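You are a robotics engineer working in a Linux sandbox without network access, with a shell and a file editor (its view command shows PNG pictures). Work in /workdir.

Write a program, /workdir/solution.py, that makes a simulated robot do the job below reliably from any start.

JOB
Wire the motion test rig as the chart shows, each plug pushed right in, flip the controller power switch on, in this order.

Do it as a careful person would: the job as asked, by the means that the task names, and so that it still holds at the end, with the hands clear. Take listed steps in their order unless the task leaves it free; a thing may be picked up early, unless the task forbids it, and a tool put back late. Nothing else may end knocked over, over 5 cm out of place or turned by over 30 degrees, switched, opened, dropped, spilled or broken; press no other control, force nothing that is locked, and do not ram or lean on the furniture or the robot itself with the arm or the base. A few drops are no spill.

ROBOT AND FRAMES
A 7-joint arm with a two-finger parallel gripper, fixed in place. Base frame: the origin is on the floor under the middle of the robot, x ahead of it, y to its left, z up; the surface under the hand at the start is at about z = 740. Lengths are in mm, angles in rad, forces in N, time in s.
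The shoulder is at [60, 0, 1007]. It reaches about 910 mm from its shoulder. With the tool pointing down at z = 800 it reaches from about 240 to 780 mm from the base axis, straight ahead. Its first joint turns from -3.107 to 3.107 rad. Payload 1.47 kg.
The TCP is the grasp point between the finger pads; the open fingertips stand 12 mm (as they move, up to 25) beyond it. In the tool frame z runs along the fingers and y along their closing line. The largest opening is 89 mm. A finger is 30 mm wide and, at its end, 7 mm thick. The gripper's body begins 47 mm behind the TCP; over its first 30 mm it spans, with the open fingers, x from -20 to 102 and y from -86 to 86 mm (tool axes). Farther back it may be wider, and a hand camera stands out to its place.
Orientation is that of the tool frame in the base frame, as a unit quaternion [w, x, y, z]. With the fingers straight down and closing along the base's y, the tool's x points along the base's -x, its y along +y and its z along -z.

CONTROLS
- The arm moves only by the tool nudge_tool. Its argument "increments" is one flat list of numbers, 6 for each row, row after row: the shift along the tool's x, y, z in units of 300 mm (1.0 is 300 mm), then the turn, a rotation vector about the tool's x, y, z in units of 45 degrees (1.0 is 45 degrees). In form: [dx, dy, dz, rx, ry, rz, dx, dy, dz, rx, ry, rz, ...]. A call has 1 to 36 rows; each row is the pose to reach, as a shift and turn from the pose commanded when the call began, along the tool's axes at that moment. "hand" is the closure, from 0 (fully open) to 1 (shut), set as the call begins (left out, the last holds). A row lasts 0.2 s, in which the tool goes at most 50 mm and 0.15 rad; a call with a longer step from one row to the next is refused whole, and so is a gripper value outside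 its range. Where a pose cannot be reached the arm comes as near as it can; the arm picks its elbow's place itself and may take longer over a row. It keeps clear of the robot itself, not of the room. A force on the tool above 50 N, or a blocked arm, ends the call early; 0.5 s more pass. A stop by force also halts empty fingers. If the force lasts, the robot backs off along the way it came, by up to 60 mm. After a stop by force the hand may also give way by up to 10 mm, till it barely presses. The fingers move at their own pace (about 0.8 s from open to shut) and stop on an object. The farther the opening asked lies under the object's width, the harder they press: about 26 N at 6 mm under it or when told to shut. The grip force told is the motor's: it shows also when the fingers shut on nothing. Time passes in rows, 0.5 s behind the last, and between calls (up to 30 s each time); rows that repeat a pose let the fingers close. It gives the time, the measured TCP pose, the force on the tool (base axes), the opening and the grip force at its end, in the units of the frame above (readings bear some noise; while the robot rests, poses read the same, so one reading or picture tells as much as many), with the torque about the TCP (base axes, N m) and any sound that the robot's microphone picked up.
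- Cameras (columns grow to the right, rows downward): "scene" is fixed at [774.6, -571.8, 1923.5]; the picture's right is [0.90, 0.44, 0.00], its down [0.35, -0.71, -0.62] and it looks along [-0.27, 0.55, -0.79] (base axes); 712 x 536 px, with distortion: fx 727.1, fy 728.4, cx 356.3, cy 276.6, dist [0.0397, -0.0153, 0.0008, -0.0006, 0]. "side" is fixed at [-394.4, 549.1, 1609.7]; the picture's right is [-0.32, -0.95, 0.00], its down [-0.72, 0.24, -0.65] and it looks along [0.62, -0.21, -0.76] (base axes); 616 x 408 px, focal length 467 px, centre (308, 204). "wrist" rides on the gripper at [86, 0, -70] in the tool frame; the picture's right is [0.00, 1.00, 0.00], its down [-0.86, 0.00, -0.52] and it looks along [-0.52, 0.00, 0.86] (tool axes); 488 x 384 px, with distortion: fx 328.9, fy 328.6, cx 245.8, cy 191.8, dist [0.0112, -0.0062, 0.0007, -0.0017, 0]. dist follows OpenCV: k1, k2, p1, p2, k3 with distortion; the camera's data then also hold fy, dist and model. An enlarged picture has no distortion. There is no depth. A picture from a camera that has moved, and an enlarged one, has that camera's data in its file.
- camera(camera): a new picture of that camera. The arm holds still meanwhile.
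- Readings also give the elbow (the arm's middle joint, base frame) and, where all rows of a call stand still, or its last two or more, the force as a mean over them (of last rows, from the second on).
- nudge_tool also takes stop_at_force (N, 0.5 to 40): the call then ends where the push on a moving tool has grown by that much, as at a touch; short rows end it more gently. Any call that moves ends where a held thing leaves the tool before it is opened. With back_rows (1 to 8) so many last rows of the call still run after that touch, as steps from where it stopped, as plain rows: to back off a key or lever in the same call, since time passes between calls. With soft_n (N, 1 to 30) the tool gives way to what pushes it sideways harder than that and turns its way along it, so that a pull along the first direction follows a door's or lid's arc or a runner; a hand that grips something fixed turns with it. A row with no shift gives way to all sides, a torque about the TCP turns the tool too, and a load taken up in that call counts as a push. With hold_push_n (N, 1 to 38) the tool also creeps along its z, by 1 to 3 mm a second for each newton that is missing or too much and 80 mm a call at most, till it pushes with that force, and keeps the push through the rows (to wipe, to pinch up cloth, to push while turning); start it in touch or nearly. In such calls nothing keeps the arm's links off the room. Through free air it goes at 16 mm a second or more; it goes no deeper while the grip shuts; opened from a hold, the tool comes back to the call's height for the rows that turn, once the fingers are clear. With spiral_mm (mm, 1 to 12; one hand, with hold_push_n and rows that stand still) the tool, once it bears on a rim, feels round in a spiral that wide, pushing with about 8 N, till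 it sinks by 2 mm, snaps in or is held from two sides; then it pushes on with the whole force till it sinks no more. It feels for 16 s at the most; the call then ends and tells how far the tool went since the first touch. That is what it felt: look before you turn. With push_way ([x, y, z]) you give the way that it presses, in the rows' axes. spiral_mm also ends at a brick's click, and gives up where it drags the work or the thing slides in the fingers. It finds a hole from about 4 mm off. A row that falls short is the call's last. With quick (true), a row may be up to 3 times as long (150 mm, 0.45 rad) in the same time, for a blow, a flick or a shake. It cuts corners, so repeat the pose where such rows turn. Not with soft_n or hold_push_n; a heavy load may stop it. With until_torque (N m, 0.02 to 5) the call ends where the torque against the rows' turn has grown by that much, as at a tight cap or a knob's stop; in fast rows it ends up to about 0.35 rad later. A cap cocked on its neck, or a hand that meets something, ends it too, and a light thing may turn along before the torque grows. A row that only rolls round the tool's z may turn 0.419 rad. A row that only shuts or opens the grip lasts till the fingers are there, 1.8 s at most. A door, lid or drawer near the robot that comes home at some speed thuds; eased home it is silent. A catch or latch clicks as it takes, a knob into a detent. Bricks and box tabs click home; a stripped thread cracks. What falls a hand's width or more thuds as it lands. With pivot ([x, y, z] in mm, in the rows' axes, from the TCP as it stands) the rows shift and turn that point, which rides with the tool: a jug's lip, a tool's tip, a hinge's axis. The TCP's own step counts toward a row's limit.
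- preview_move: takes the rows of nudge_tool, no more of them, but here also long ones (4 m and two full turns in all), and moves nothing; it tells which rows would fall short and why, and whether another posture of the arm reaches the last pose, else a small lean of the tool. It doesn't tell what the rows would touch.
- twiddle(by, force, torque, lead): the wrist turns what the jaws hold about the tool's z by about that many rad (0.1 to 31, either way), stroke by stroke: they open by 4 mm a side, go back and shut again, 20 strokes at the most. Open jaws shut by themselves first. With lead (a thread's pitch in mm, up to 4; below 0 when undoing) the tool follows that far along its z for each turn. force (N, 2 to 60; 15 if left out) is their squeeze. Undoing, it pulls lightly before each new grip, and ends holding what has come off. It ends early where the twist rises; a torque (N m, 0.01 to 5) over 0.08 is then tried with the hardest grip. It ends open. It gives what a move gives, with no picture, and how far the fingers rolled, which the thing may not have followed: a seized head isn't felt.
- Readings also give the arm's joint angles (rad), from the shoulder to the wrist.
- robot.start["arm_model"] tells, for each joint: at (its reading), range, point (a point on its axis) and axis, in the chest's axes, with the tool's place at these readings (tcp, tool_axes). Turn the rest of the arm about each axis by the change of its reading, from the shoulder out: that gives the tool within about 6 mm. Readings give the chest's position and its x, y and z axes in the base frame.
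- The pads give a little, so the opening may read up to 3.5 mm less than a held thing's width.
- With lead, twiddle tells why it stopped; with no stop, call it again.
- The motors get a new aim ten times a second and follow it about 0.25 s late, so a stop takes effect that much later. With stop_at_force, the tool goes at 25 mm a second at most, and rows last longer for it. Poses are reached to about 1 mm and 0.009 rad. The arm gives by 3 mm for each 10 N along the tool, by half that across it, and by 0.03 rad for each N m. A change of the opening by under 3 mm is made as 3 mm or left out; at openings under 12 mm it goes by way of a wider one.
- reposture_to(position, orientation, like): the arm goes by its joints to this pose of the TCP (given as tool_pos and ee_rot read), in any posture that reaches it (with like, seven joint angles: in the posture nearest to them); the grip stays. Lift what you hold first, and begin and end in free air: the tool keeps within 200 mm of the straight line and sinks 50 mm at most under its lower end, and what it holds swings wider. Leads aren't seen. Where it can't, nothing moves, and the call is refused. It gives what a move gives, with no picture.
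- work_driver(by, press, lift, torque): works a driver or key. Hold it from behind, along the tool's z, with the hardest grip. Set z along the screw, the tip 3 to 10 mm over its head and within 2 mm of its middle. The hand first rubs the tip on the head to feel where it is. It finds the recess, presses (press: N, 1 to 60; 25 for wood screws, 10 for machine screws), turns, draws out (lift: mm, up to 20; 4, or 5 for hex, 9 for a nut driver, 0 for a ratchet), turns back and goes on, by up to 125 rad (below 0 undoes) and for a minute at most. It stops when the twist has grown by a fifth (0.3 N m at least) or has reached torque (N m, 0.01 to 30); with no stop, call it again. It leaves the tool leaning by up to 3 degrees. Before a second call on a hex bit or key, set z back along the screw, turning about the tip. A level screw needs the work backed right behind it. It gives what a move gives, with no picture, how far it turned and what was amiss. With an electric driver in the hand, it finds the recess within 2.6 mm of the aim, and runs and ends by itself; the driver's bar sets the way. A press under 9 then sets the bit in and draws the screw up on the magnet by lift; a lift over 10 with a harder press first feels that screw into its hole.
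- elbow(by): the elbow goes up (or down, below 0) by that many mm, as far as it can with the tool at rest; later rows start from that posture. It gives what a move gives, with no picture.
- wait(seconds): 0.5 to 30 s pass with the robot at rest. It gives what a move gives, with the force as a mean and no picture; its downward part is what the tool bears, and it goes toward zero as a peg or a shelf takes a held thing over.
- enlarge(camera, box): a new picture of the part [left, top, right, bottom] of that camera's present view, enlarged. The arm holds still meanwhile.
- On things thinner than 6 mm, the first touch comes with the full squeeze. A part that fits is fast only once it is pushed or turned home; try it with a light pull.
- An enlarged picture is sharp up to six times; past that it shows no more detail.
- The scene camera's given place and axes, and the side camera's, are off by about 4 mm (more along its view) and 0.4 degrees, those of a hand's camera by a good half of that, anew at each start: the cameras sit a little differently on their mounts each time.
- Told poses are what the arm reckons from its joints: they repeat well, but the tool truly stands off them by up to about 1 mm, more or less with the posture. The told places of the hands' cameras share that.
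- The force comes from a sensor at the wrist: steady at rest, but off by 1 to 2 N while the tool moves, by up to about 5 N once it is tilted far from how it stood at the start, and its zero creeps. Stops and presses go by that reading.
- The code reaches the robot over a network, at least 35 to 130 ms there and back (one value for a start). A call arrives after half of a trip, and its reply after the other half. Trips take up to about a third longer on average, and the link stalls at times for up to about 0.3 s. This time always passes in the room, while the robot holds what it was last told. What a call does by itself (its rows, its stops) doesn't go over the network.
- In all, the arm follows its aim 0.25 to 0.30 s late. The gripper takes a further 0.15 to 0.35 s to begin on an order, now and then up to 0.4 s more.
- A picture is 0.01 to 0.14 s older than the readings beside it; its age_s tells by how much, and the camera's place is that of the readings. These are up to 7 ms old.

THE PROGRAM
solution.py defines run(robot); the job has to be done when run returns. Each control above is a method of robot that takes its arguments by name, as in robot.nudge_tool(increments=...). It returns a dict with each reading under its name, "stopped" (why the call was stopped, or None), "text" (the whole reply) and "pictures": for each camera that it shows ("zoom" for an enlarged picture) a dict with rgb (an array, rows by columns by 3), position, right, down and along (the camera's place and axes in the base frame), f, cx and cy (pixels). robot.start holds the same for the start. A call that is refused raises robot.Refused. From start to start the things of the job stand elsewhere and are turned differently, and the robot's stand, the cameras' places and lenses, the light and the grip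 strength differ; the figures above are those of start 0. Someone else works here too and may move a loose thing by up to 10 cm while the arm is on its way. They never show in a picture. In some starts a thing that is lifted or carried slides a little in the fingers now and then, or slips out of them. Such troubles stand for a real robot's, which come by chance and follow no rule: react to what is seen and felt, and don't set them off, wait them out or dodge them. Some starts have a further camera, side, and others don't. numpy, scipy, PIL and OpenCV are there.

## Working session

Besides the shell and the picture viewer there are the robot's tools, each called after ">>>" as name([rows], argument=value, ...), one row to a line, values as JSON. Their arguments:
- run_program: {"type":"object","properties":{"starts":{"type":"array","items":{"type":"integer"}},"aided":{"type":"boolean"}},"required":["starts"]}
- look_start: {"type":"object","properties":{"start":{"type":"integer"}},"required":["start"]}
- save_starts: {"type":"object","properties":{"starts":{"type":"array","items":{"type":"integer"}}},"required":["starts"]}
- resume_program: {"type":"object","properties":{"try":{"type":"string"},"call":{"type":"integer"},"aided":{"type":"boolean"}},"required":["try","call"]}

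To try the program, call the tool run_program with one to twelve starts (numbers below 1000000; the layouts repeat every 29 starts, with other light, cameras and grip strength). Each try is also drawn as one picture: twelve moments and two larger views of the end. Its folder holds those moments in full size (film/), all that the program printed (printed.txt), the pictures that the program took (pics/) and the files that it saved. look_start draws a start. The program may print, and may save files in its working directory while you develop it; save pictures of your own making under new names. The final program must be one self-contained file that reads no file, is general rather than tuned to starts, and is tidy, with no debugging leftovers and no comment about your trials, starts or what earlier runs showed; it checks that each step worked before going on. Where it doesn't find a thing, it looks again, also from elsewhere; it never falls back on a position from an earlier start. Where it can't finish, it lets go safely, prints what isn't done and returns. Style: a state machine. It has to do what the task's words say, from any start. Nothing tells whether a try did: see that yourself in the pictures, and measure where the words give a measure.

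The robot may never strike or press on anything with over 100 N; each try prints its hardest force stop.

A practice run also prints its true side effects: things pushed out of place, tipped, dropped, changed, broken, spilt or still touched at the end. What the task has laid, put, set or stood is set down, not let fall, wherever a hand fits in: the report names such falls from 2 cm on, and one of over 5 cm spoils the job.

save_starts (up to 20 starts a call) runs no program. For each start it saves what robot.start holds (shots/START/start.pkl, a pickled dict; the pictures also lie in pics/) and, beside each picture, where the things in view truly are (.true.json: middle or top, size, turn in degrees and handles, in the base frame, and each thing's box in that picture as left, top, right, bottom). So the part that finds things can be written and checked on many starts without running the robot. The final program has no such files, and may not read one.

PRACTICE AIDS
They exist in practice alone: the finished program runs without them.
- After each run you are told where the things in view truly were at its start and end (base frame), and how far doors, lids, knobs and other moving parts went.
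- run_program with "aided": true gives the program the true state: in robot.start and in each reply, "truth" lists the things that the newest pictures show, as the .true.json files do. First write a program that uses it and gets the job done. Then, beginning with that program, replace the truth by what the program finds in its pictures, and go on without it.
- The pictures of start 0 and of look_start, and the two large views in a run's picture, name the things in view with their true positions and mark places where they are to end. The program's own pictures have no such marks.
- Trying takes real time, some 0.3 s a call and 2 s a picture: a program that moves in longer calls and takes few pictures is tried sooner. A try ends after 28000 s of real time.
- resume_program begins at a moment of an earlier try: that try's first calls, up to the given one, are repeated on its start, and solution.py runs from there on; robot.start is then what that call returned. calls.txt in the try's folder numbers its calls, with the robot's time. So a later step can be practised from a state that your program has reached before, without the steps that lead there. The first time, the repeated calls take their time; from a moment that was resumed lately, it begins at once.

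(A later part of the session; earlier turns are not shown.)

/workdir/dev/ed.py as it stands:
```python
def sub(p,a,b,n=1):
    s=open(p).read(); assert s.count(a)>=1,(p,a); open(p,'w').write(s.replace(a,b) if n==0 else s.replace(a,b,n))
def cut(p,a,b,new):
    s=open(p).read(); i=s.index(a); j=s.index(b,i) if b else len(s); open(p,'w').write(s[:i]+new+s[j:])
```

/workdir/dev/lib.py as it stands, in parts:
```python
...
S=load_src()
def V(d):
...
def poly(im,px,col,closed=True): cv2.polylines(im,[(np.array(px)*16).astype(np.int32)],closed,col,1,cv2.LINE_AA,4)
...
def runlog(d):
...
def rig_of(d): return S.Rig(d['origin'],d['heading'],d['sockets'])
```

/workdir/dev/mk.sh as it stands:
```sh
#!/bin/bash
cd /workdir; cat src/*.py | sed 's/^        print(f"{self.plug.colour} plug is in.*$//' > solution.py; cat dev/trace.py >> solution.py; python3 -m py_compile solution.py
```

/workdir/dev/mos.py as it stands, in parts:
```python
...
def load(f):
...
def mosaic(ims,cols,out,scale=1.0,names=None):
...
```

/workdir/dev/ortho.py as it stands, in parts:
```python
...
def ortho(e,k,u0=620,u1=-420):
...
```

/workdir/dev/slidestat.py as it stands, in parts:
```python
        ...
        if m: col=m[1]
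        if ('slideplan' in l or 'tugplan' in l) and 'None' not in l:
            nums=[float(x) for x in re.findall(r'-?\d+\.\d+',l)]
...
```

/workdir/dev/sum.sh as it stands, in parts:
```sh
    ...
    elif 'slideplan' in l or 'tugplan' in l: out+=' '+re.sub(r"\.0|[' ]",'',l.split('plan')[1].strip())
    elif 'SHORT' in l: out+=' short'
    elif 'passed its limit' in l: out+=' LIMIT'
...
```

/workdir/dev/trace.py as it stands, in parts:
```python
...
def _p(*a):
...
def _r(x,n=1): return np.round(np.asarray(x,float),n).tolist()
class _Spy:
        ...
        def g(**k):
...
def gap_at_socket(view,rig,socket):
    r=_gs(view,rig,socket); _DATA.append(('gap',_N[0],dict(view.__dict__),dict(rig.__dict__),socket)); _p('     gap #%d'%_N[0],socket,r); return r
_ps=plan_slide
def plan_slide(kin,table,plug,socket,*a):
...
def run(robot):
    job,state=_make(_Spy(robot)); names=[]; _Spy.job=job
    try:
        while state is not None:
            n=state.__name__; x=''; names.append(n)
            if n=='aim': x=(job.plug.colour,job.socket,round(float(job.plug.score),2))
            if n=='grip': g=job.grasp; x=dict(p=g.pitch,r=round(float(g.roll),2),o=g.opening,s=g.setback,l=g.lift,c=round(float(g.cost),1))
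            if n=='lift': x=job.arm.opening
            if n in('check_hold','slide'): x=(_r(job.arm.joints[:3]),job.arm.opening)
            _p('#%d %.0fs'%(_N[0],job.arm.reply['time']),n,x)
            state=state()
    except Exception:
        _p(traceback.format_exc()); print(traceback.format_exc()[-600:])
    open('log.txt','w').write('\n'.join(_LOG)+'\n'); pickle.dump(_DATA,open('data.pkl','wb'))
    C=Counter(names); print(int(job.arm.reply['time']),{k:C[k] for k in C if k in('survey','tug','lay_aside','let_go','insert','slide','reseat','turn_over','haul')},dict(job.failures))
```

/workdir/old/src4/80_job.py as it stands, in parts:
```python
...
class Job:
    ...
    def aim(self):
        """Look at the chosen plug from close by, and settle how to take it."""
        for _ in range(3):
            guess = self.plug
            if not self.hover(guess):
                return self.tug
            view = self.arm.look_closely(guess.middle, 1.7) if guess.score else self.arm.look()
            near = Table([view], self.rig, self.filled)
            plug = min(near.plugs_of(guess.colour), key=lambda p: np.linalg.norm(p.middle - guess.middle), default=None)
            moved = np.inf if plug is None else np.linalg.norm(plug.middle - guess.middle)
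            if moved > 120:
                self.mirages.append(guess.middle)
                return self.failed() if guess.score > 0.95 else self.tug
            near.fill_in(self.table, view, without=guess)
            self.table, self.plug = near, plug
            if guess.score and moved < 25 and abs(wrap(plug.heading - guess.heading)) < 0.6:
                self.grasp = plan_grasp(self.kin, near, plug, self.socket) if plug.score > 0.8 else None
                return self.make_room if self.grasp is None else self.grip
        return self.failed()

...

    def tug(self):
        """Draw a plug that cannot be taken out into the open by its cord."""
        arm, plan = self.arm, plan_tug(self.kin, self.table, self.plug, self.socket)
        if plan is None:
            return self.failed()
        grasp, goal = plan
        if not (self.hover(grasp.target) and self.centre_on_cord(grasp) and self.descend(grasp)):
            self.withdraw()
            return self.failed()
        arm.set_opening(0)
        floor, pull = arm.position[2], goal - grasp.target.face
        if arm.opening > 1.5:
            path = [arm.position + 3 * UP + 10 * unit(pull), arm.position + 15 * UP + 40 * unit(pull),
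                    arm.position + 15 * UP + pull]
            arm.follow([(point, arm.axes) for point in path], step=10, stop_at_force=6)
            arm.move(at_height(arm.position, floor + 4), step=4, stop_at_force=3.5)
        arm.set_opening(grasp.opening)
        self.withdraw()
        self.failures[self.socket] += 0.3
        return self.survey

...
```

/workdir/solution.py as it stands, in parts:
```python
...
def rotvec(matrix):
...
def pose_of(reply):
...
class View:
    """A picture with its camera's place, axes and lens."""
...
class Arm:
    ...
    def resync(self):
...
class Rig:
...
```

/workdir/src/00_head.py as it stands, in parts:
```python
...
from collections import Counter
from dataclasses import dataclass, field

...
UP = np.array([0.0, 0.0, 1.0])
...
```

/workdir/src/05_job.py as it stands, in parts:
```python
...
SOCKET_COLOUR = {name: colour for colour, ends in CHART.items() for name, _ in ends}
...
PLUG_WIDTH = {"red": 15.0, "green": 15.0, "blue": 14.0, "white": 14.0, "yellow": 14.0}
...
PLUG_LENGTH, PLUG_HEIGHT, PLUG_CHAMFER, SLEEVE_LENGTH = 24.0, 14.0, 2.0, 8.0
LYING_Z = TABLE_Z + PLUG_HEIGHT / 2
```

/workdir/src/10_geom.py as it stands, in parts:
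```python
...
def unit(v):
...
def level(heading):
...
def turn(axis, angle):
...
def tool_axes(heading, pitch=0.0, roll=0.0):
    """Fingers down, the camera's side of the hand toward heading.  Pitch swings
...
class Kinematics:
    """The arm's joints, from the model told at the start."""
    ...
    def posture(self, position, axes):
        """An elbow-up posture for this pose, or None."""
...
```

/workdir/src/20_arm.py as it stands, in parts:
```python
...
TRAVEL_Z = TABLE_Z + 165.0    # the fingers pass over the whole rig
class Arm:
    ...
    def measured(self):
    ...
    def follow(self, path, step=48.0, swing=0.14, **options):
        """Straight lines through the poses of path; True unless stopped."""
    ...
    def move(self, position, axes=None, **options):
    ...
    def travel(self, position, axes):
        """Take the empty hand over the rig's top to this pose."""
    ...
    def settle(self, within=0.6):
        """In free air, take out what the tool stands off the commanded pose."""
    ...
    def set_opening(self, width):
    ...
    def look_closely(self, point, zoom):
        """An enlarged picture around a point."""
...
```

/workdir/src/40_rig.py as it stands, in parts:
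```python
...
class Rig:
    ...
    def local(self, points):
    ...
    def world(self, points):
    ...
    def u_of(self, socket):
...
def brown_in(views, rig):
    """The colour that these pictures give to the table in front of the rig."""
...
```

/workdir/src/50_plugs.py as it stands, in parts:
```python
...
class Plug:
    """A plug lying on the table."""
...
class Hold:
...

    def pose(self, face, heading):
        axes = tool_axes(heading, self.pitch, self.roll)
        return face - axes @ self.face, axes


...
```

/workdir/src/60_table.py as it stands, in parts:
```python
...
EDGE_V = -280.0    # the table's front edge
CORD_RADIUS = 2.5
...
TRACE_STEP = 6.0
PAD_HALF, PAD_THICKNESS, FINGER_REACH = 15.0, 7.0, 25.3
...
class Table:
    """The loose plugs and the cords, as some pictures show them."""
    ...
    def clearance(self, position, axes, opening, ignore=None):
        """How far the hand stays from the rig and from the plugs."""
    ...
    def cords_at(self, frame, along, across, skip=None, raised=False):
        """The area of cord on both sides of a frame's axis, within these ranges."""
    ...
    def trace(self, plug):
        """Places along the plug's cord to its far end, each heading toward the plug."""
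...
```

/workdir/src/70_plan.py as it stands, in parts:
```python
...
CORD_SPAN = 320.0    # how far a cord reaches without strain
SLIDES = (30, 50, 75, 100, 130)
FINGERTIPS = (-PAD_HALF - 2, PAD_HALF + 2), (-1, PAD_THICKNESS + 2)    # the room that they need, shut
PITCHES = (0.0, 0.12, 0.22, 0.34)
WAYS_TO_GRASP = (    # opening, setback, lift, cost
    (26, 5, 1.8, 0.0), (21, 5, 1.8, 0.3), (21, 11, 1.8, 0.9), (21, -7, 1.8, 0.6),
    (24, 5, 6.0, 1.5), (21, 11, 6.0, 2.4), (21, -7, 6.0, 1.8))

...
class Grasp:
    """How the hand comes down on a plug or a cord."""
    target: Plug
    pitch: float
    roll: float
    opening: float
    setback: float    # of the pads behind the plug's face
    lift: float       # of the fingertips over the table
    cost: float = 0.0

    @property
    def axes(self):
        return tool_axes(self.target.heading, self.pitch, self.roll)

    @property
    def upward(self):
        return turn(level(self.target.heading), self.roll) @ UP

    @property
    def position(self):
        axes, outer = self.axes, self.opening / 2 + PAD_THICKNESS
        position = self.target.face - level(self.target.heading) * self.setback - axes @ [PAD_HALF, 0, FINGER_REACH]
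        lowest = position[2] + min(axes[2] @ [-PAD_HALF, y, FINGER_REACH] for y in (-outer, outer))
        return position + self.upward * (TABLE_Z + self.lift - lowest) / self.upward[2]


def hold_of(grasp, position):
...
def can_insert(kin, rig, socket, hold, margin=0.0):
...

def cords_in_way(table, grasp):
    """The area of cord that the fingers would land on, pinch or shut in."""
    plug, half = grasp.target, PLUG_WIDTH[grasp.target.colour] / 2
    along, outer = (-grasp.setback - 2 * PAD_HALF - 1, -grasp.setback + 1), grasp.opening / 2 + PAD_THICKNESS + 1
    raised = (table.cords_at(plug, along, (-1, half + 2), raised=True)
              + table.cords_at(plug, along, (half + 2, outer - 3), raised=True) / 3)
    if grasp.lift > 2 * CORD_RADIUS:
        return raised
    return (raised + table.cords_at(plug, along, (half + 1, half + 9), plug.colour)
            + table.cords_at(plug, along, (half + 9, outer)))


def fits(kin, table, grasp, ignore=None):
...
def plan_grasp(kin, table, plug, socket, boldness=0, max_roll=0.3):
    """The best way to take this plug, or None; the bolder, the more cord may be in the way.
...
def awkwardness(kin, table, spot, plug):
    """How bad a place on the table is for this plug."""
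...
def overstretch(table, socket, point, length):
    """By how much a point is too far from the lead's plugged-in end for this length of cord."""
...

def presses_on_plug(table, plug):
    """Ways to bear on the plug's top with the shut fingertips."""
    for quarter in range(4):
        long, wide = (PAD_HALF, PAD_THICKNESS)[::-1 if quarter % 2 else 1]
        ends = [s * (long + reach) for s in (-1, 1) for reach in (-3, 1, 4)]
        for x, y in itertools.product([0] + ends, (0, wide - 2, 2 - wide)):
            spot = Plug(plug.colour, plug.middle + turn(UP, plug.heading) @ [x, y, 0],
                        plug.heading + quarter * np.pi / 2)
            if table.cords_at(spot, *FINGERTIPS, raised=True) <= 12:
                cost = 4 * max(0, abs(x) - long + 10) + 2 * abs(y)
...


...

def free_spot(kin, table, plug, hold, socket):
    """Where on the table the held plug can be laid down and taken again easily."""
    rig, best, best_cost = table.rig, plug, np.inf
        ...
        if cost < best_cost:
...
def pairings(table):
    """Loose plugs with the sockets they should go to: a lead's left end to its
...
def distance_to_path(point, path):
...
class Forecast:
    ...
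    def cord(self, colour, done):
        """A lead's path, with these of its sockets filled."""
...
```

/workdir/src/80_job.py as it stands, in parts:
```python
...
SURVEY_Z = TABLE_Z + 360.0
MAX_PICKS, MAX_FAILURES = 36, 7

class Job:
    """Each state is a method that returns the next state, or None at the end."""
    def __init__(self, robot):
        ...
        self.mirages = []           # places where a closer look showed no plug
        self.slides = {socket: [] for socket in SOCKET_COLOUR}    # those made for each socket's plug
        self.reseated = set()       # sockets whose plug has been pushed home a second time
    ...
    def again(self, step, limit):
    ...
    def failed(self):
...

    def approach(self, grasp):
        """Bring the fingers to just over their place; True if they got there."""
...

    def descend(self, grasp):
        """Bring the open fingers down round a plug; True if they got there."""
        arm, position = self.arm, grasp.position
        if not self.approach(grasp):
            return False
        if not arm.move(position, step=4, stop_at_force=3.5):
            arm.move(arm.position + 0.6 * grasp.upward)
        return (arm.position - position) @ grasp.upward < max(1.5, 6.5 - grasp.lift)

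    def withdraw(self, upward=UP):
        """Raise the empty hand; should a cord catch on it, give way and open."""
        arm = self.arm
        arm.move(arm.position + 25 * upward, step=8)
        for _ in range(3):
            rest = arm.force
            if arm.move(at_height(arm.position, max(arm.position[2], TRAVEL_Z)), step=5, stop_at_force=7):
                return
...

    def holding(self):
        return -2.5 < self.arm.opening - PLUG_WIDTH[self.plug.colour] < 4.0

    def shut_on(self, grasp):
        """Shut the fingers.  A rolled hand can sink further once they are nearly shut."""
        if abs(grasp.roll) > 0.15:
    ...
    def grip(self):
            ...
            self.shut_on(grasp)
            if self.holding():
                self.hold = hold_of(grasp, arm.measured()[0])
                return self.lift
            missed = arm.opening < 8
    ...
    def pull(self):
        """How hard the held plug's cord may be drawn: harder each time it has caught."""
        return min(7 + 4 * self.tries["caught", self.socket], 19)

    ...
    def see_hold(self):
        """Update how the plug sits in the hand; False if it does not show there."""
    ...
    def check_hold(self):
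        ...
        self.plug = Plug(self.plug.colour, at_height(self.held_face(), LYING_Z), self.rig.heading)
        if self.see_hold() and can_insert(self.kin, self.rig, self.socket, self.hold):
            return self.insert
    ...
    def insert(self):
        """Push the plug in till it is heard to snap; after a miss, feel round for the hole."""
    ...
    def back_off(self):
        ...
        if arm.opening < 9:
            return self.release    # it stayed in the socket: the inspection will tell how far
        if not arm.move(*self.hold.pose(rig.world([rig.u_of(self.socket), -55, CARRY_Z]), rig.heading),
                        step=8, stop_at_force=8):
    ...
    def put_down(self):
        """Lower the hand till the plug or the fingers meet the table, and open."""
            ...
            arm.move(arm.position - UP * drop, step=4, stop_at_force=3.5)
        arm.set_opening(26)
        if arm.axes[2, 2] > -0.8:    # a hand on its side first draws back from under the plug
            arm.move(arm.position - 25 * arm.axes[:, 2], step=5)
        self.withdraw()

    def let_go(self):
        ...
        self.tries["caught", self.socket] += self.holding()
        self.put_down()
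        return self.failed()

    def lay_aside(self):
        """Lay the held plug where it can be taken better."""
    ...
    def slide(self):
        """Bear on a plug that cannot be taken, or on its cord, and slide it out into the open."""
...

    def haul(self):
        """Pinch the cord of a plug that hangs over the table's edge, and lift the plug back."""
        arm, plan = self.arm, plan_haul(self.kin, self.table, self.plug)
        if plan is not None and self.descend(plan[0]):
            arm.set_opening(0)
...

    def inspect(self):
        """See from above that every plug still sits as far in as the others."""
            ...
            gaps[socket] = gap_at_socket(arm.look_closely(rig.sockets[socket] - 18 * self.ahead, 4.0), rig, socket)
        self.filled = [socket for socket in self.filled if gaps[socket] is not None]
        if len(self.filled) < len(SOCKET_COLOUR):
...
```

```bash
cd /workdir; cat > /tmp/e.py <<'E'
import sys; sys.path.insert(0,'dev')
from ed import *
P='src/70_plan.py'; J='src/80_job.py'
sub(P,'''SLIDES = (30, 50, 75, 100, 130)
FINGERTIPS = (-PAD_HALF - 2, PAD_HALF + 2), (-1, PAD_THICKNESS + 2)    # the room that they need, shut
''','''TUGS = (50, 75, 100, 130, 170)
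''')
sub(P,'''(21, -7, 1.8, 0.6),
    (24, 5, 6.0, 1.5), (21, 11, 6.0, 2.4), (21, -7, 6.0, 1.8))''','''(21, -7, 1.8, 0.6), (21, -16, 1.8, 1.4),
    (24, 5, 6.0, 1.5), (21, 11, 6.0, 2.4), (21, -7, 6.0, 1.8), (21, -16, 6.0, 2.9))''')
cut(P,'def presses_on_plug','def free_spot','''def pinches(kin, table, plug):
    """Ways to pinch the plug's cord where no other lies near, each with the length from there to the plug."""
    for count, place in list(enumerate(table.trace(plug)))[:48:2]:
        along = (-PAD_HALF - 2, PAD_HALF + 2)
        cords = table.cords_at(place, along, (-1, 8), plug.colour) + table.cords_at(place, along, (8, 19))
        if place.score and cords <= 60 and table.rig.local(place.face)[1] > EDGE_V + 15:
            ways = [Grasp(Plug(plug.colour, place.face, place.heading + half_turn), 0.0, 0.0, 20, -PAD_HALF, 0.8, cords)
                    for half_turn in (np.pi, 0)]
            for pinch in itertools.islice((way for way in ways if fits(kin, table, way)), 1):
                yield pinch, PLUG_LENGTH / 2 + SLEEVE_LENGTH + (count + 2) * TRACE_STEP


def plan_tug(kin, table, plug, socket, earlier):
    """Where to pinch the plug's cord and by how much to draw it along, in
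    another way than the earlier ones; or None."""
    options = []
    for (pinch, span), heading, length in itertools.product(pinches(kin, table, plug),
                                                            np.arange(0, 6.28, np.pi / 8), TUGS):
        shift = length * level(heading)
        goal = pinch.target.face + shift
        trail = plug.middle - goal
        drawn = np.linalg.norm(trail) - span
        if drawn < 25 or not EDGE_V + 25 < table.rig.local(goal)[1] < -80:
            continue
        after = Plug(plug.colour, goal + (span + PLUG_LENGTH / 2) * unit(trail), np.arctan2(trail[1], trail[0]))
        track = np.array([plug.middle, after.middle])
        bumped = sum(distance_to_path(other.middle, track) < min(26, np.linalg.norm(other.middle - plug.middle) - 1)
                     for other in table.plugs if other is not plug)
        swept = table.cords_at(Plug(plug.colour, pinch.target.face, heading), (0, length + 15), (-1, 16), plug.colour)
        repeated = sum(np.linalg.norm(old.position - pinch.position) < 25 and unit(way) @ unit(shift) > 0.6
                       for old, way in earlier)
        options.append((3 * pinch.cost + 0.4 * span + 0.2 * length + max(0, 60 - drawn) + 0.1 * swept
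                        + 100 * (bumped + repeated) + awkwardness(kin, table, after, plug)
                        + 10 * overstretch(table, socket, goal, CORD_SPAN - span), pinch, shift))
    for _, pinch, shift in sorted(options, key=lambda option: option[0]):
        track = pinch.position + TUG_LIFT * UP + np.outer(np.linspace(0, 1, 9), shift)
        if (all(table.clearance(point, pinch.axes, pinch.opening) > 1 for point in track)
                and kin.posture(track[-1], pinch.axes) is not None):
            return pinch, shift
    return None


def plan_haul(kin, table, plug):
    """For a plug that hangs over the table's edge: where to pinch its cord, and
    where to lay that place down again, along the rig; or None."""
    rig = table.rig

    def crowding(rest):
        spot = Plug(plug.colour, rest.target.face - 120 * rest.axes[:, 0], rest.target.heading + np.pi)
        return awkwardness(kin, table, spot, plug)

    for pinch, _ in sorted(pinches(kin, table, plug), key=lambda way: 3 * way[0].cost + way[1])[:1]:
        u, inward = rig.local(pinch.target.face)[0], np.cos(pinch.target.heading - rig.heading) > 0
        rests = [replace(pinch, target=Plug(plug.colour, rig.world([u + 40 * side, depth, LYING_Z]),
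                                            rig.heading + 1.9 * side + np.pi * (not inward)))
                 for side in (-1, 1) for depth in (-200, -170)]
        return pinch, min(rests, key=crowding)
    return None


''')
sub(P,'TUGS = (50, 75, 100, 130, 170)\n','TUGS = (50, 75, 100, 130, 170)\nTUG_LIFT = 7.0\n')
sub('src/00_head.py','import dataclass, field','import dataclass, field, replace')
E
python3 /tmp/e.py; git -C /workdir status 2>/dev/null | head -2; cat dev/gp.py | head -40
```

```text
import sys; sys.path.insert(0,'/workdir/dev')
from lib import *
ims=[]
for d in sys.argv[1:]:
    seen=set(); out=[]
    for e in runlog(d):
        if e[0]=='gap' and e[4] not in seen:
            seen.add(e[4]); v=V(e[2]); rig=rig_of(e[3]); g=S.gap_at_socket(v,rig,e[4]); out.append('%s %s'%(e[4].split()[-1],g))
            x,y=np.meshgrid(np.arange(-48,4,.25),np.arange(-14,14.1,.25)); P=rig.sockets[e[4]]+np.stack([x,y,np.full_like(x,5)],-1)@S.turn(S.UP,rig.heading).T
            im=v.sample(gam(v),P); 
            if g is not None: cv2.line(im,(int((48-24-g)*4),0),(int((48-24-g)*4),20),(0,255,255))
            ims.append(im)
    print(d,out)
mosaic(ims,7,'/workdir/view/a.png',1.0)
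```

```bash
cd /workdir; cat > /tmp/e.py <<'E'
import sys; sys.path.insert(0,'dev')
from ed import *
P='src/70_plan.py'; J='src/80_job.py'
sub(P,'def pinches(kin, table, plug):','def pinches(kin, table, plug, turns=(np.pi, 0.0)):')
sub(P,'''            ways = [Grasp(Plug(plug.colour, place.face, place.heading + half_turn), 0.0, 0.0, 20, -PAD_HALF, 0.8, cords)
                    for half_turn in (np.pi, 0)]
''','''            ways = [Grasp(Plug(plug.colour, place.face, place.heading + angle), 0.0, 0.0, 20, -PAD_HALF, 0.8, cords)
                    for angle in turns]
''')
cut(P,'    for pinch, _ in sorted(pinches','def free_spot','''    pinch, _ = min(pinches(kin, table, plug, [np.pi]), key=lambda way: 3 * way[0].cost + way[1], default=(None, 0))
    if pinch is None:
        return None
    u = rig.local(pinch.target.face)[0]
    rests = [replace(pinch, target=Plug(plug.colour, rig.world([u + 40 * side, v, LYING_Z]), rig.heading + 1.9 * side))
             for side in (-1, 1) for v in (-200, -170)]
    return pinch, min(rests, key=crowding)


''')
sub(J,'MAX_PICKS, MAX_FAILURES = 36, 7','MAX_PICKS, MAX_FAILURES = 50, 10')
sub(J,"self.slides = {socket: [] for socket in SOCKET_COLOUR}    # those","self.tugs = {socket: [] for socket in SOCKET_COLOUR}    # those")
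sub(J,'self.slides','self.tugs',0)
sub(J,'self.slide','self.tug',0)
cut(J,'    def approach','    def withdraw','''    def descend(self, grasp):
        """Bring the open fingers down round a plug or a cord, to the table if the
        grasp is a low one, pressing cords out of the way; True if they got there."""
        arm, position, upward = self.arm, grasp.position, grasp.upward
        arm.set_opening(grasp.opening)
        if not (arm.travel(position + upward * (TRAVEL_Z - position[2]), grasp.axes)
                and arm.move(position + 24 * upward, step=12, stop_at_force=8) and arm.settle()):
            return False
        for force in (3.5, 9):
            if not arm.move(position - 2.5 * upward * (grasp.lift < 2 * CORD_RADIUS), step=4, stop_at_force=force):
                arm.move(arm.position + 0.6 * upward)
            if (arm.position - position) @ upward < max(1.5, 6.5 - grasp.lift):
                return True
        return False

''')
cut(J,'    def holding','    def shut_on','''    def holding(self):
        """Whether the jaws stand as far apart as a plug is wide, or its diagonal long."""
        return -2.5 < self.arm.opening - PLUG_WIDTH[self.plug.colour] < 6.5

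''')
sub(J,'''            if self.holding():
                self.hold = hold_of(grasp, arm.measured()[0])
''','''            with_cord = arm.opening > PLUG_WIDTH[self.plug.colour] + 4 and cords_beside(self.table, grasp) > 20
            if self.holding() and not with_cord:
                self.hold = hold_of(grasp, arm.measured()[0])
''')
sub(P,'def cords_in_way','''def cords_beside(table, grasp):
    """The area of cord between the plug and the open fingers."""
    along = (-grasp.setback - 2 * PAD_HALF, -grasp.setback)
    return table.cords_at(grasp.target, along, (PLUG_WIDTH[grasp.target.colour] / 2 + 1, grasp.opening / 2 + 3))


def cords_in_way''')
sub(J,'return min(7 + 4 * self.tries["caught", self.socket], 19)','return min(10 + 4 * self.tries["caught", self.socket], 22)')
sub(J,'if self.see_hold() and can_insert(','if self.see_hold() and self.hold.depth > 2.5 and can_insert(')
sub('src/50_plugs.py','''    def pose(self, face, heading):
        axes = tool_axes(heading, self.pitch, self.roll)
''','''    @property
    def depth(self):
        """How far down the plug's middle the fingers reach."""
        return FINGER_REACH + PLUG_HEIGHT / 2 - self.face[2] + PLUG_LENGTH / 2 * np.sin(self.pitch)

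    def pose(self, face, heading):
        axes = tool_axes(heading, self.pitch, self.roll)
''')
sub(J,'''            return self.release    # it stayed in the socket: the inspection will tell how far
''','''            arm.set_opening(26)
            self.withdraw()
            return self.failed() if self.gap_seen(self.socket) is None else self.release
''')
cut(J,'    def tug(self)','    def haul','''    def pinch(self, grasp):
        """Take a cord between the fingertips; True if it is there."""
        return self.descend(grasp) and self.arm.set_opening(0) and self.arm.opening > 1.5

    def tug(self):
        """Draw a plug that cannot be taken out into the open by its cord."""
        if self.rig.local(self.plug.middle)[1] < EDGE_V:
            return self.haul
        arm, earlier = self.arm, self.tugs[self.socket]
        plan = plan_tug(self.kin, self.table, self.plug, self.socket, earlier)
        self.tries["tug", self.socket] += 1
        self.missed.discard(self.socket)
        if plan is None:
            return self.failed()
        earlier.append(plan)
        grasp, shift = plan
        if self.pinch(grasp):
            start = arm.position + TUG_LIFT * UP
            if not arm.follow([(start, arm.axes), (start + shift, arm.axes)], step=5, stop_at_force=self.pull):
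                self.tries["caught", self.socket] += 1
                arm.move(arm.position - 10 * unit(shift), step=5)
        self.put_down()
        self.failures[self.socket] += 0.5
        return self.survey

''')
cut(J,'        if plan is not None and self.descend(plan[0])','        self.put_down()\n        return self.failed()\n\n    # ------------------------------------------------------------- the end','''        if plan is not None and self.pinch(plan[0]):
            rest, top = plan[1], arm.position + 90 * self.ahead + 150 * UP
            arm.follow([(arm.position + 30 * UP, arm.axes), (top, arm.axes), (top, rest.axes),
                        (rest.position + 15 * UP, rest.axes)], step=10, swing=0.1, stop_at_force=7)
''')
sub(J,'boldness=len(self.tugs[socket]) % 4','boldness=self.tries["tug", socket] % 4')
cut(J,'    def inspect','        self.filled = [socket for','''    def gap_seen(self, socket):
        """How far the plug stands out of this socket as seen from above, or None if it is not there."""
        arm, rig = self.arm, self.rig
        if abs(rig.local(arm.position) - [rig.u_of(socket), -82, TRAVEL_Z]).max() > 50:
            arm.travel(rig.world([rig.u_of(socket) + 40, -82, TRAVEL_Z]), tool_axes(rig.heading, 0.35))
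        return gap_at_socket(arm.look_closely(rig.sockets[socket] - 18 * self.ahead, 4.0), rig, socket)

    def inspect(self):
        """See that every plug still sits as far in as the others."""
        rig = self.rig
        self.arm.set_opening(26)
        gaps = {socket: self.gap_seen(socket) for socket in sorted(self.filled, key=rig.u_of)}
''')
T='dev/trace.py'
cut(T,'_ps=plan_slide','_de=Job','''_ps=plan_tug
def plan_tug(kin,table,plug,socket,*a):
    r=_ps(kin,table,plug,socket,*a); _p('     tugplan',r and (_r(table.rig.local(plug.middle)[:2],0),_r(table.rig.local(r[0].target.face)[:2],0),int(r[0].cost),'by',_r((table.rig.axes@r[1])[:2],0))); return r
_pi=Job.pinch
def _pinch(s,g):
    r=_pi(s,g); _p('     pinch',r,s.arm.opening,'off',_r(s.arm.position-g.position)); return r
Job.pinch=_pinch
''')
sub(T,"('check_hold','slide')","('check_hold',)")
sub('dev/sum.sh',"    elif 'SHORT'","    elif '  pinch ' in l: out+=' P'+l.split()[1][0]+l.split()[2]\n    elif '  shut ' in l: out+=' shut'+l.split()[1]\n    elif 'SHORT'")
E
python3 /tmp/e.py; dev/mk.sh; grep -n "slide" src/*.py; sed -n '/def put_down/,/def lay_aside/p' src/80_job.py
```

```text
src/80_job.py:368:    def slide(self):
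src/80_job.py:369:        """Bear on a plug that cannot be taken, or on its cord, and slide it out into the open."""
src/80_job.py:372:        arm, plan = self.arm, plan_slide(self.kin, self.table, self.plug, self.socket, self.tugs[self.socket])
    def put_down(self):
        """Lower the hand till the plug or the fingers meet the table, and open."""
        arm = self.arm
        if arm.opening > 1.5:
            drop = (arm.position + hand_points(26) @ arm.axes.T)[:, 2].min() - TABLE_Z - 1
            arm.move(arm.position - UP * drop, step=4, stop_at_force=3.5)
        arm.set_opening(26)
        if arm.axes[2, 2] > -0.8:    # a hand on its side first draws back from under the plug
            arm.move(arm.position - 25 * arm.axes[:, 2], step=5)
        self.withdraw()

    def let_go(self):
        """The plug slipped out or its cord is caught."""
        self.tries["caught", self.socket] += self.holding()
        self.put_down()
        return self.failed()

    def lay_aside(self):Traceback (most recent call last):
  File "/tmp/e.py", line 75, in <module>
    cut(J,'    def tug(self)','    def haul','''    def pinch(self, grasp):
    ~~~^^^^^^^^^^^^^^^^^^^^^^^^^^^^^^^^^^^^^^^^^^^^^^^^^^^^^^^^^^^^^^^^^^^^
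            """Take a cord between the fingertips; True if it is there."""
            ^^^^^^^^^^^^^^^^^^^^^^^^^^^^^^^^^^^^^^^^^^^^^^^^^^^^^^^^^^^^^^
    ...<22 lines>...
    
    
    ''')
    ^^^^
  File "/workdir/dev/ed.py", line 4, in cut
    s=open(p).read(); i=s.index(a); j=s.index(b,i) if b else len(s); open(p,'w').write(s[:i]+new+s[j:])
                        ~~~~~~~^^^
ValueError: substring not found
```

```bash
cd /workdir; python3 - <<'E'
s=open('/tmp/e.py').read()
head=s[:s.index("sub(P,'def pinches(kin")]
rest=s[s.index("cut(J,'    def tug(self)'"):].replace("'    def tug(self)'","'    def slide(self)'",1)
open('/tmp/e2.py','w').write(head+rest)
E
python3 /tmp/e2.py; cat > /tmp/e.py <<'E'
import sys; sys.path.insert(0,'dev')
from ed import *
J='src/80_job.py'
sub(J,'''        """Take a cord between the fingertips; True if it is there."""
        return self.descend(grasp) and self.arm.set_opening(0) and self.arm.opening > 1.5
''','''        """Take a cord between the fingertips, or else raise the hand again."""
        if self.descend(grasp) and self.arm.set_opening(0) and self.arm.opening > 1.5:
            return True
        self.arm.set_opening(grasp.opening)
        self.withdraw()
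        return False
''')
sub(J,'''                arm.move(arm.position - 10 * unit(shift), step=5)
        self.put_down()
''','''                arm.move(arm.position - 10 * unit(shift), step=5)
            self.put_down()
''')
sub(J,'''step=10, swing=0.1, stop_at_force=7)
        self.put_down()
        return self.failed()
''','''step=10, swing=0.1, stop_at_force=7)
            self.put_down()
        return self.failed()
''')
E
python3 /tmp/e.py; dev/mk.sh; sed -n '/def pinch/,/def gap_seen/p' src/80_job.py; cat dev/b1.py | head -30
```

```text
    def pinch(self, grasp):
        """Take a cord between the fingertips, or else raise the hand again."""
        if self.descend(grasp) and self.arm.set_opening(0) and self.arm.opening > 1.5:
            return True
        self.arm.set_opening(grasp.opening)
        self.withdraw()
        return False

    def tug(self):
        """Draw a plug that cannot be taken out into the open by its cord."""
        if self.rig.local(self.plug.middle)[1] < EDGE_V:
            return self.haul
        arm, earlier = self.arm, self.tugs[self.socket]
        plan = plan_tug(self.kin, self.table, self.plug, self.socket, earlier)
        self.tries["tug", self.socket] += 1
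        self.missed.discard(self.socket)
        if plan is None:
            return self.failed()
        earlier.append(plan)
        grasp, shift = plan
        if self.pinch(grasp):
            start = arm.position + TUG_LIFT * UP
            if not arm.follow([(start, arm.axes), (start + shift, arm.axes)], step=5, stop_at_force=self.pull):
                self.tries["caught", self.socket] += 1
                arm.move(arm.position - 10 * unit(shift), step=5)
            self.put_down()
        self.failures[self.socket] += 0.5
        return self.survey

    def haul(self):
        """Pinch the cord of a plug that hangs over the table's edge, and lift the plug back."""
        arm, plan = self.arm, plan_haul(self.kin, self.table, self.plug)
        if plan is not None and self.pinch(plan[0]):
            rest, top = plan[1], arm.position + 90 * self.ahead + 150 * UP
            arm.follow([(arm.position + 30 * UP, arm.axes), (top, arm.axes), (top, rest.axes),
                        (rest.position + 15 * UP, rest.axes)], step=10, swing=0.1, stop_at_force=7)
            self.put_down()
        return self.failed()

    # ------------------------------------------------------------- the end

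    def gap_seen(self, socket):
import sys; sys.path.insert(0,'/workdir/dev')
from lib import *
L=runlog(sys.argv[1]); e=[e for e in L if e[0]=='table' and e[1]>=int(sys.argv[2])][0]; rig=rig_of(e[3]); vs=[V(v) for v in e[2]]
b=S.brown_in(vs,rig); print(b)
for v in vs: v.brown=b
T=S.Table(vs,rig,e[4]); print([(p.colour,rig.local(p.middle)[:2].round().tolist(),round(p.score,2)) for p in T.plugs])
cv2.imwrite('/workdir/view/a.png',draw_table(T,1.0))
```

```bash
cd /workdir; cat > dev/tp.py <<'E'
import sys; sys.path.insert(0,'/workdir/dev')
from lib import *; from ortho import ortho; import re,time
from multiprocessing import Pool
def job(a):
    run,n,col,sock,pos=a
    L=runlog(run); T3=[e for e in L if e[0]=='table' and len(e[2])==3]; e=[e for e in T3 if e[1]<=n][-1]; rig=rig_of(e[3])
    b=S.brown_in([V(x) for x in T3[0][2]],rig); vs=[V(v) for v in e[2]]
    for v in vs: v.brown=b
    T=S.Table(vs,rig,e[4]); kin=S.Kinematics(pickle.load(open(f'/workdir/shots/{int(run.split("start")[1])%29}/start.pkl','rb')))
    ps=[p for p,s in S.pairings(T) if s==sock]
    if not ps: return None
    p=ps[0]; t=time.time(); r=S.plan_tug(kin,T,p,sock,[]); t=time.time()-t; g=S.plan_grasp(kin,T,p,sock)
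    u=rig.local(p.middle)[0]; u0=u+230; im=ortho(e,0.8,u0,u0-460); px=lambda P:(np.array([u0,70])-rig.local(P)[...,:2])*0.8
    cv2.circle(im,tuple(px(p.middle).astype(int)),14,(255,0,255),1)
    if r:
        a=r[0].target; poly(im,px(a.face+np.array([(15,17,0),(15,-17,0),(-15,-17,0),(-15,17,0)])@S.turn(S.UP,a.heading).T),(0,0,0)); poly(im,px(np.array([a.face,a.face+r[1]])),(255,255,0),False)
    cv2.putText(im,f'{run[:3]}/{run[9:]} {t:.1f}s c{r and int(r[0].cost)} g{g and round(g.cost,1)}',(60,14),0,0.45,(0,255,255),1); return im
todo=[]
for run in sys.argv[1:]:
    seen=set()
    for l in open(f'/workdir/runs/{run}/log.txt'):
        m=re.match(r"#(\d+) \d+s aim (.*)",l)
        if m: n=int(m[1]); col,sock,_=eval(m[2])
        if ('slideplan' in l or 'tugplan' in l) and sock not in seen: seen.add(sock); todo.append((run,n,col,sock,None))
ims=[i for i in Pool(6).map(job,todo) if i is not None]; ims=[cv2.resize(i,ims[0].shape[1::-1]) for i in ims]
mosaic(ims,5,'/workdir/view/a.png',1.0); print(len(ims))
E
nproc; time python3 dev/tp.py 047_start176 047_start185 047_start147 047_start187 047_start174 047_start207 036_start143 036_start158 036_start141 028_start120 028_start129 023_start100 023_start91 028_start126
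```

```text
2
21
real	0m18.870s
user	0m33.891s
sys	0m2.404s
```

View /workdir/view/a.png

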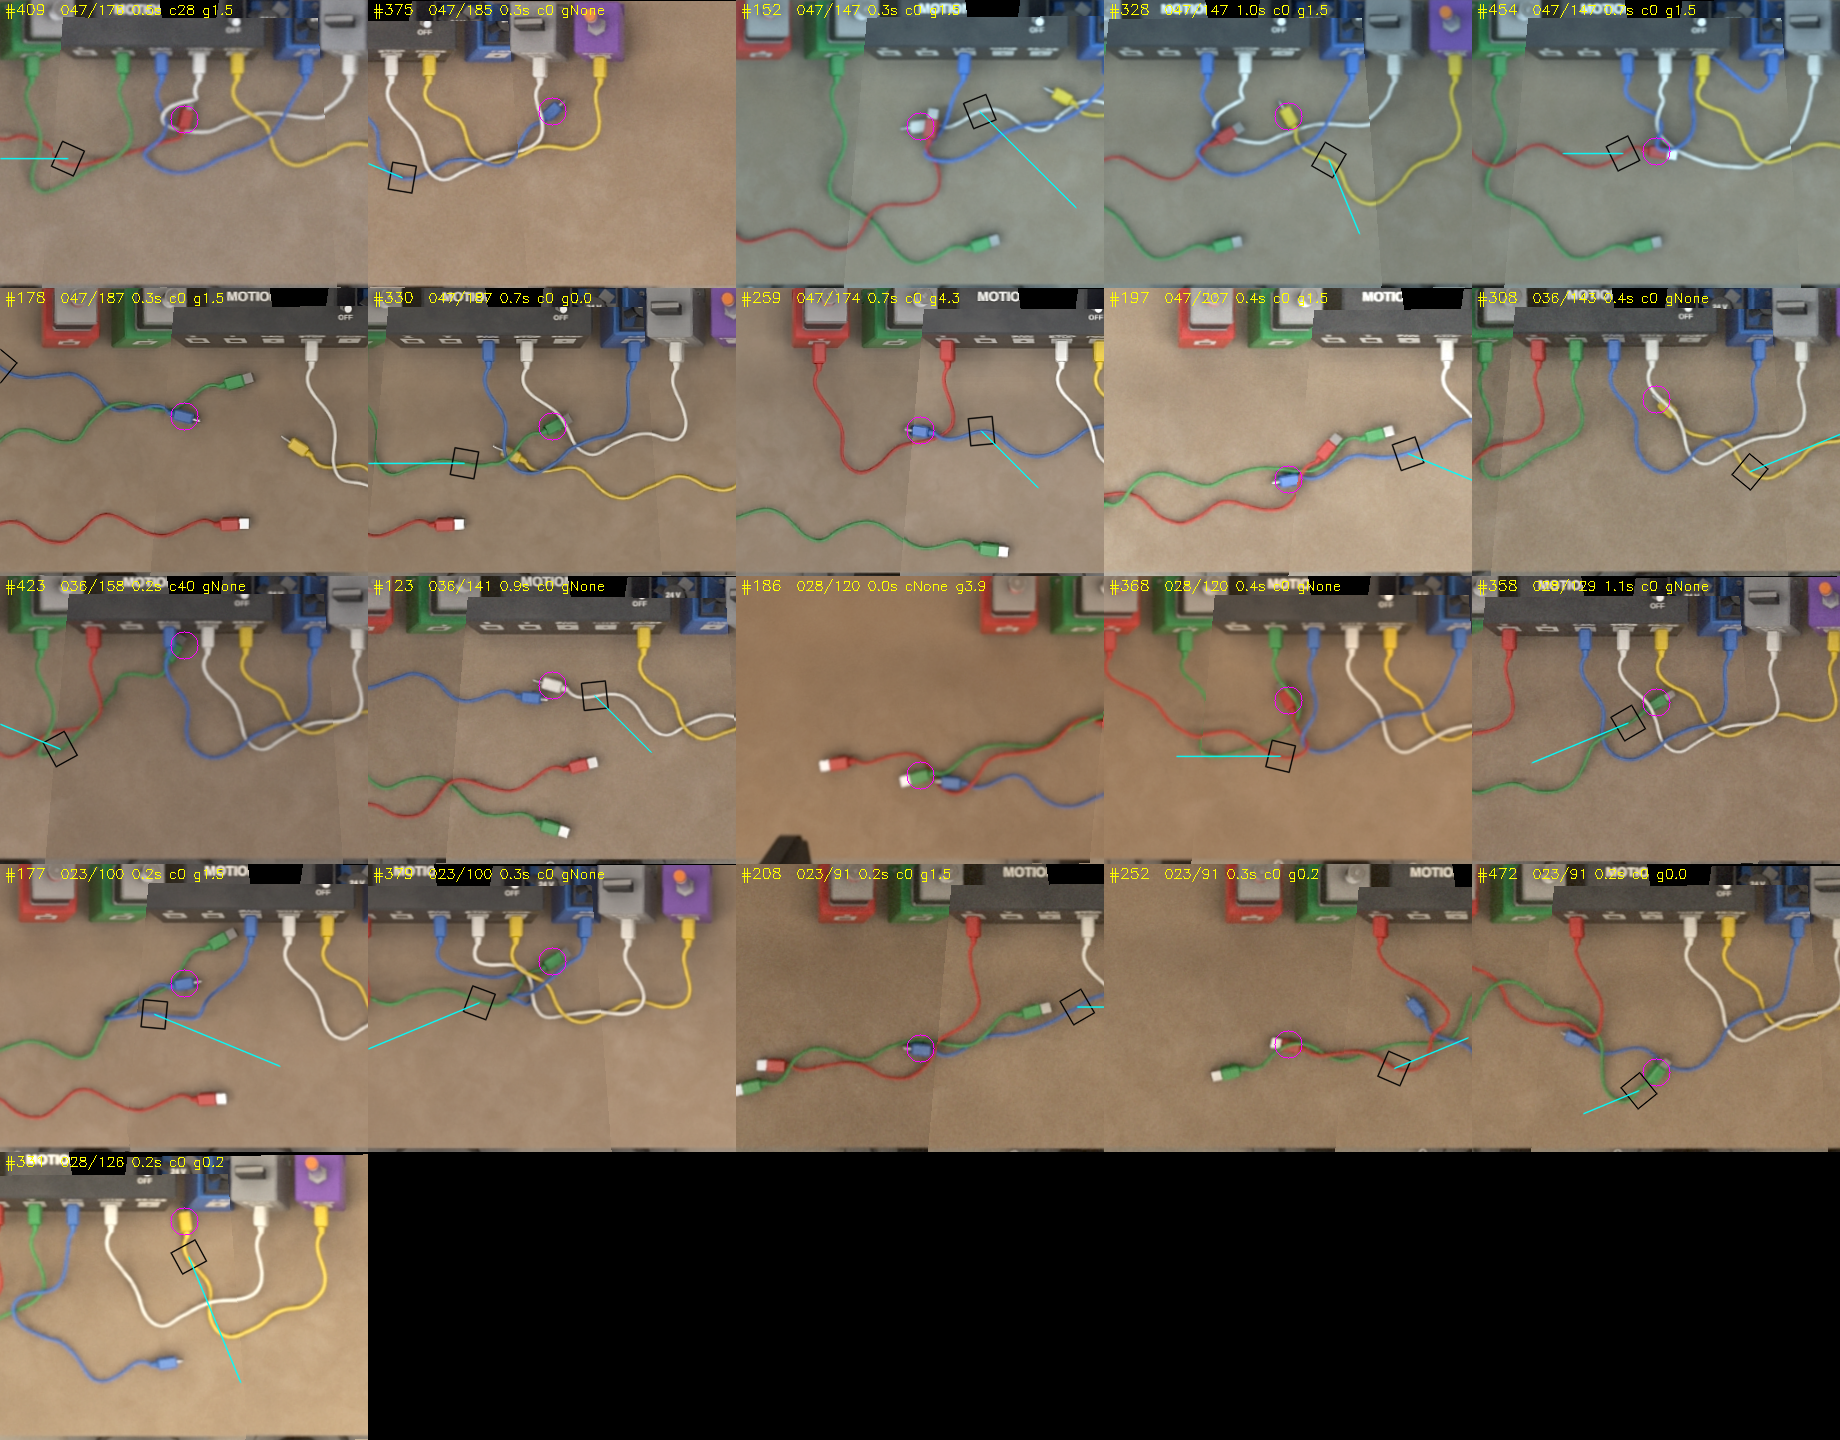

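```bash
cd /workdir; sed -i 's/if place.score and cords <= 60 and/if place.score and cords <= 100 and/' src/70_plan.py; cat > dev/res.py <<'E'
# usage: res.py RUN:CALL ... [experiment.py] -> solution.py that resumes at survey tables' calls
import sys; sys.path.insert(0,'/workdir/dev')
from lib import *; import subprocess,base64
states=[]
for a in sys.argv[1:]:
    if ':' not in a: continue
    run,call=a.split(':'); call=int(call); L=runlog(run); TT=[e for e in L if e[0]=='table']
    e=[e for e in TT if e[1]<=call][-1]; v=V(e[2][0])
    s=int(run.split('start')[1]); st=pickle.load(open(f'/workdir/shots/{s%29}/start.pkl','rb'))
    nom=S.View(st['pictures']['wrist']); P0,R0=S.pose_of(st); P,R=v.tool
    mount=np.r_[(v.origin-P)@R-(nom.origin-P0)@R0, S.rotvec((v.axes@R).T@(nom.axes@R0))]
    first=V(TT[0][2][0])
    w={k:x for k,x in st['pictures']['wrist'].items() if k!='rgb'}; w.update(f=first.focal[0],fy=first.focal[1],cx=first.centre[0],cy=first.centre[1],dist=first.dist.tolist())
    base={k:st[k] for k in('arm_model','chest position','chest axes','tool_pos','ee_rot')}
    states.append((V(e[2][-1]).tool[0],base,w,tuple(first.size),e[3],e[4],mount,S.brown_in([V(x) for x in TT[0][2]],rig_of(e[3])),call))
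    print(a,'filled',len(e[4]))
blob=base64.b64encode(pickle.dumps(states)).decode()
subprocess.run('/workdir/dev/mk.sh')
open('/workdir/solution.py','a').write(f'''
import base64
def _make(spy):
    now=spy.start; _,base,w,size,rig,filled,mount,brown,call=min(pickle.loads(base64.b64decode("{blob}")),key=lambda s:np.linalg.norm(s[0]-now['tool_pos']))
    w['rgb']=np.zeros((size[1],size[0],3),np.uint8); spy.start=dict(now,**base); spy.start['pictures']={{'wrist':w}}
    job=Job(spy); job.arm.reply=spy._r.wait(seconds=0.5); job.arm.resync(); job.arm.mount=mount; job.arm.brown=brown
    job.rig=Rig(rig['origin'],rig['heading'],rig['sockets']); job.filled=filled; _N[0]=call+1
    return job,_first(job)
def _first(job): return job.survey
'''+''.join(open(a).read() for a in sys.argv[1:] if ':' not in a))
E
python3 dev/res.py 047_start176:409 047_start185:375 047_start178:562
```

```text
047_start176:409 filled 9
047_start185:375 filled 9
047_start178:562 filled 9
```

>>> resume_program(try="047_start178", call=562)

```text
start 178: the program ran to its end; ended at 1213 s after 100 calls; force stops 0; side effects: none; picture: runs/049_start178/film.png
truly, at the start (base frame, mm): red lead middle [36.0, 542.0, 746.0]; red plug middle [-101.0, 667.0, 747.0], turned 51.0 degrees; red plug middle [186.0, 434.0, 747.0], turned -129.0 degrees; green lead middle [106.0, 491.0, 747.0]; green plug middle [-52.0, 587.0, 747.0], turned 59.0 degrees; green plug middle [266.0, 397.0, 747.0], turned -121.0 degrees; blue lead middle [118.0, 408.0, 743.0]; blue plug middle [7.0, 555.0, 747.0], turned 37.0 degrees; blue plug middle [228.0, 262.0, 747.0], turned -143.0 degrees; white lead middle [530.0, 142.0, 744.0]; white plug middle [370.0, 233.0, 747.0], turned 68.0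 degrees; white plug middle [672.0, 23.0, 747.0], turned -136.0 degrees; yellow lead middle [451.0, 260.0, 743.0]; yellow plug middle [352.0, 415.0, 747.0], turned 36.0 degrees; yellow plug middle [551.0, 104.0, 747.0], turned -141.0 degrees; controller power switch middle [448.0, 405.0, 818.0], turned to -0.0 degrees (shut 0.0, open 50.0)
truly, at the end (base frame, mm): red lead middle [185.0, 492.0, 762.0]; red plug middle [181.0, 623.0, 778.0], turned 135.0 degrees; red plug middle [305.0, 500.0, 778.0], turned 135.0 degrees; green lead middle [219.0, 455.0, 795.0]; green plug middle [243.0, 561.0, 778.0], turned 134.0 degrees; green plug middle [336.0, 469.0, 778.0], turned 135.0 degrees; blue lead middle [355.0, 319.0, 759.0]; blue plug middle [366.0, 436.0, 778.0], turned -45.0 degrees; blue plug middle [484.0, 318.0, 778.0], turned -45.0 degrees; white lead middle [408.0, 274.0, 759.0]; white plug middle [398.0, 407.0, 778.0], turned -45.0 degrees; white plug middle [539.0, 266.0, 778.0], turned -45.0 degrees; yellow lead middle [452.0, 238.0, 758.0]; yellow plug middle [429.0, 376.0, 778.0], turned -45.0 degrees; yellow plug middle [588.0, 217.0, 778.0], turned -45.0 degrees; controller power switch middle [456.0, 414.0, 818.0], turned to 50.0 degrees (shut 0.0, open 50.0)
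truly, parts that move: controller power switch turns from 0 (shut) to 50 (open) degrees: -0 at the start, -0 to 50 on the way, 50 at the end
the controller is switched on
1212 {'survey': 3, 'insert': 2, 'lay_aside': 1} {'controller Y': 1}
```

>>> resume_program(try="047_start176", call=409)

```text
start 176: the program ran to its end; ended at 916 s after 90 calls; force stops 0; side effects: none; picture: runs/050_start176/film.png
truly, at the start (base frame, mm): red lead middle [255.0, 421.0, 743.0]; red plug middle [91.0, 507.0, 747.0], turned 63.0 degrees; red plug middle [418.0, 334.0, 747.0], turned -118.0 degrees; green lead middle [165.0, 436.0, 743.0]; green plug middle [50.0, 581.0, 747.0], turned 38.0 degrees; green plug middle [280.0, 291.0, 747.0], turned -142.0 degrees; blue lead middle [319.0, 538.0, 743.0]; blue plug middle [211.0, 684.0, 747.0], turned 38.0 degrees; blue plug middle [437.0, 396.0, 747.0], turned -142.0 degrees; white lead middle [484.0, 309.0, 743.0]; white plug middle [343.0, 427.0, 747.0], turned 50.0 degrees; white plug middle [626.0, 191.0, 747.0], turned -132.0 degrees; yellow lead middle [564.0, 162.0, 743.0]; yellow plug middle [495.0, 330.0, 747.0], turned 17.0 degrees; yellow plug middle [648.0, -2.0, 747.0], turned -156.0 degrees; controller power switch middle [518.0, 405.0, 818.0], turned to -0.0 degrees (shut 0.0, open 50.0)
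truly, at the end (base frame, mm): red lead middle [245.0, 515.0, 775.0]; red plug middle [252.0, 623.0, 778.0], turned 134.0 degrees; red plug middle [375.0, 500.0, 778.0], turned 135.0 degrees; green lead middle [273.0, 477.0, 771.0]; green plug middle [314.0, 561.0, 778.0], turned -47.0 degrees; green plug middle [406.0, 469.0, 778.0], turned -47.0 degrees; blue lead middle [414.0, 341.0, 757.0]; blue plug middle [436.0, 436.0, 777.0], turned -44.0 degrees; blue plug middle [555.0, 317.0, 778.0], turned -45.0 degrees; white lead middle [470.0, 328.0, 760.0]; white plug middle [469.0, 407.0, 778.0], turned -45.0 degrees; white plug middle [610.0, 266.0, 778.0], turned -46.0 degrees; yellow lead middle [524.0, 237.0, 759.0]; yellow plug middle [500.0, 376.0, 778.0], turned -45.0 degrees; yellow plug middle [659.0, 217.0, 778.0], turned -45.0 degrees; controller power switch middle [527.0, 413.0, 818.0], turned to 50.0 degrees (shut 0.0, open 50.0)
truly, parts that move: controller power switch turns from 0 (shut) to 50 (open) degrees: -0 at the start, -0 to 50 on the way, 50 at the end
the controller is switched on
915 {'survey': 3, 'tug': 1, 'insert': 1} {'controller X': 0.5}
```

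>>> resume_program(try="047_start185", call=375)

```text
start 185: the program ran to its end; ended at 819 s after 92 calls; force stops 0; side effects: none; picture: runs/051_start185/film.png
truly, at the start (base frame, mm): red lead middle [398.0, 295.0, 743.0]; red plug middle [368.0, 477.0, 747.0], turned 9.0 degrees; red plug middle [429.0, 112.0, 747.0], turned -170.0 degrees; green lead middle [440.0, 360.0, 743.0]; green plug middle [446.0, 545.0, 747.0], turned -2.0 degrees; green plug middle [434.0, 175.0, 747.0], turned 178.0 degrees; blue lead middle [543.0, 263.0, 743.0]; blue plug middle [535.0, 446.0, 747.0], turned 3.0 degrees; blue plug middle [552.0, 80.0, 747.0], turned -177.0 degrees; white lead middle [484.0, -45.0, 744.0]; white plug middle [482.0, 141.0, 747.0], turned 3.0 degrees; white plug middle [504.0, -229.0, 747.0], turned -177.0 degrees; yellow lead middle [471.0, -147.0, 743.0]; yellow plug middle [498.0, 36.0, 747.0], turned -8.0 degrees; yellow plug middle [444.0, -331.0, 747.0], turned 172.0 degrees; controller power switch middle [603.0, 70.0, 818.0], turned to -0.0 degrees (shut 0.0, open 50.0)
truly, at the end (base frame, mm): red lead middle [478.0, 326.0, 760.0]; red plug middle [569.0, 412.0, 778.0], turned -90.0 degrees; red plug middle [569.0, 238.0, 778.0], turned -90.0 degrees; green lead middle [478.0, 262.0, 760.0]; green plug middle [569.0, 324.0, 778.0], turned -90.0 degrees; green plug middle [569.0, 194.0, 778.0], turned -90.0 degrees; blue lead middle [487.0, 84.0, 757.0]; blue plug middle [567.0, 150.0, 778.0], turned -90.0 degrees; blue plug middle [567.0, -18.0, 778.0], turned -90.0 degrees; white lead middle [481.0, 6.0, 760.0]; white plug middle [569.0, 106.0, 778.0], turned -90.0 degrees; white plug middle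 [569.0, -93.0, 778.0], turned -90.0 degrees; yellow lead middle [489.0, -54.0, 758.0]; yellow plug middle [569.0, 62.0, 778.0], turned -90.0 degrees; yellow plug middle [569.0, -163.0, 778.0], turned -90.0 degrees; controller power switch middle [615.0, 70.0, 818.0], turned to 50.0 degrees (shut 0.0, open 50.0)
truly, parts that move: controller power switch turns from 0 (shut) to 50 (open) degrees: -0 at the start, -0 to 50 on the way, 50 at the end
the controller is switched on
818 {'survey': 3, 'tug': 1, 'insert': 1} {'fan': 0.5}
```

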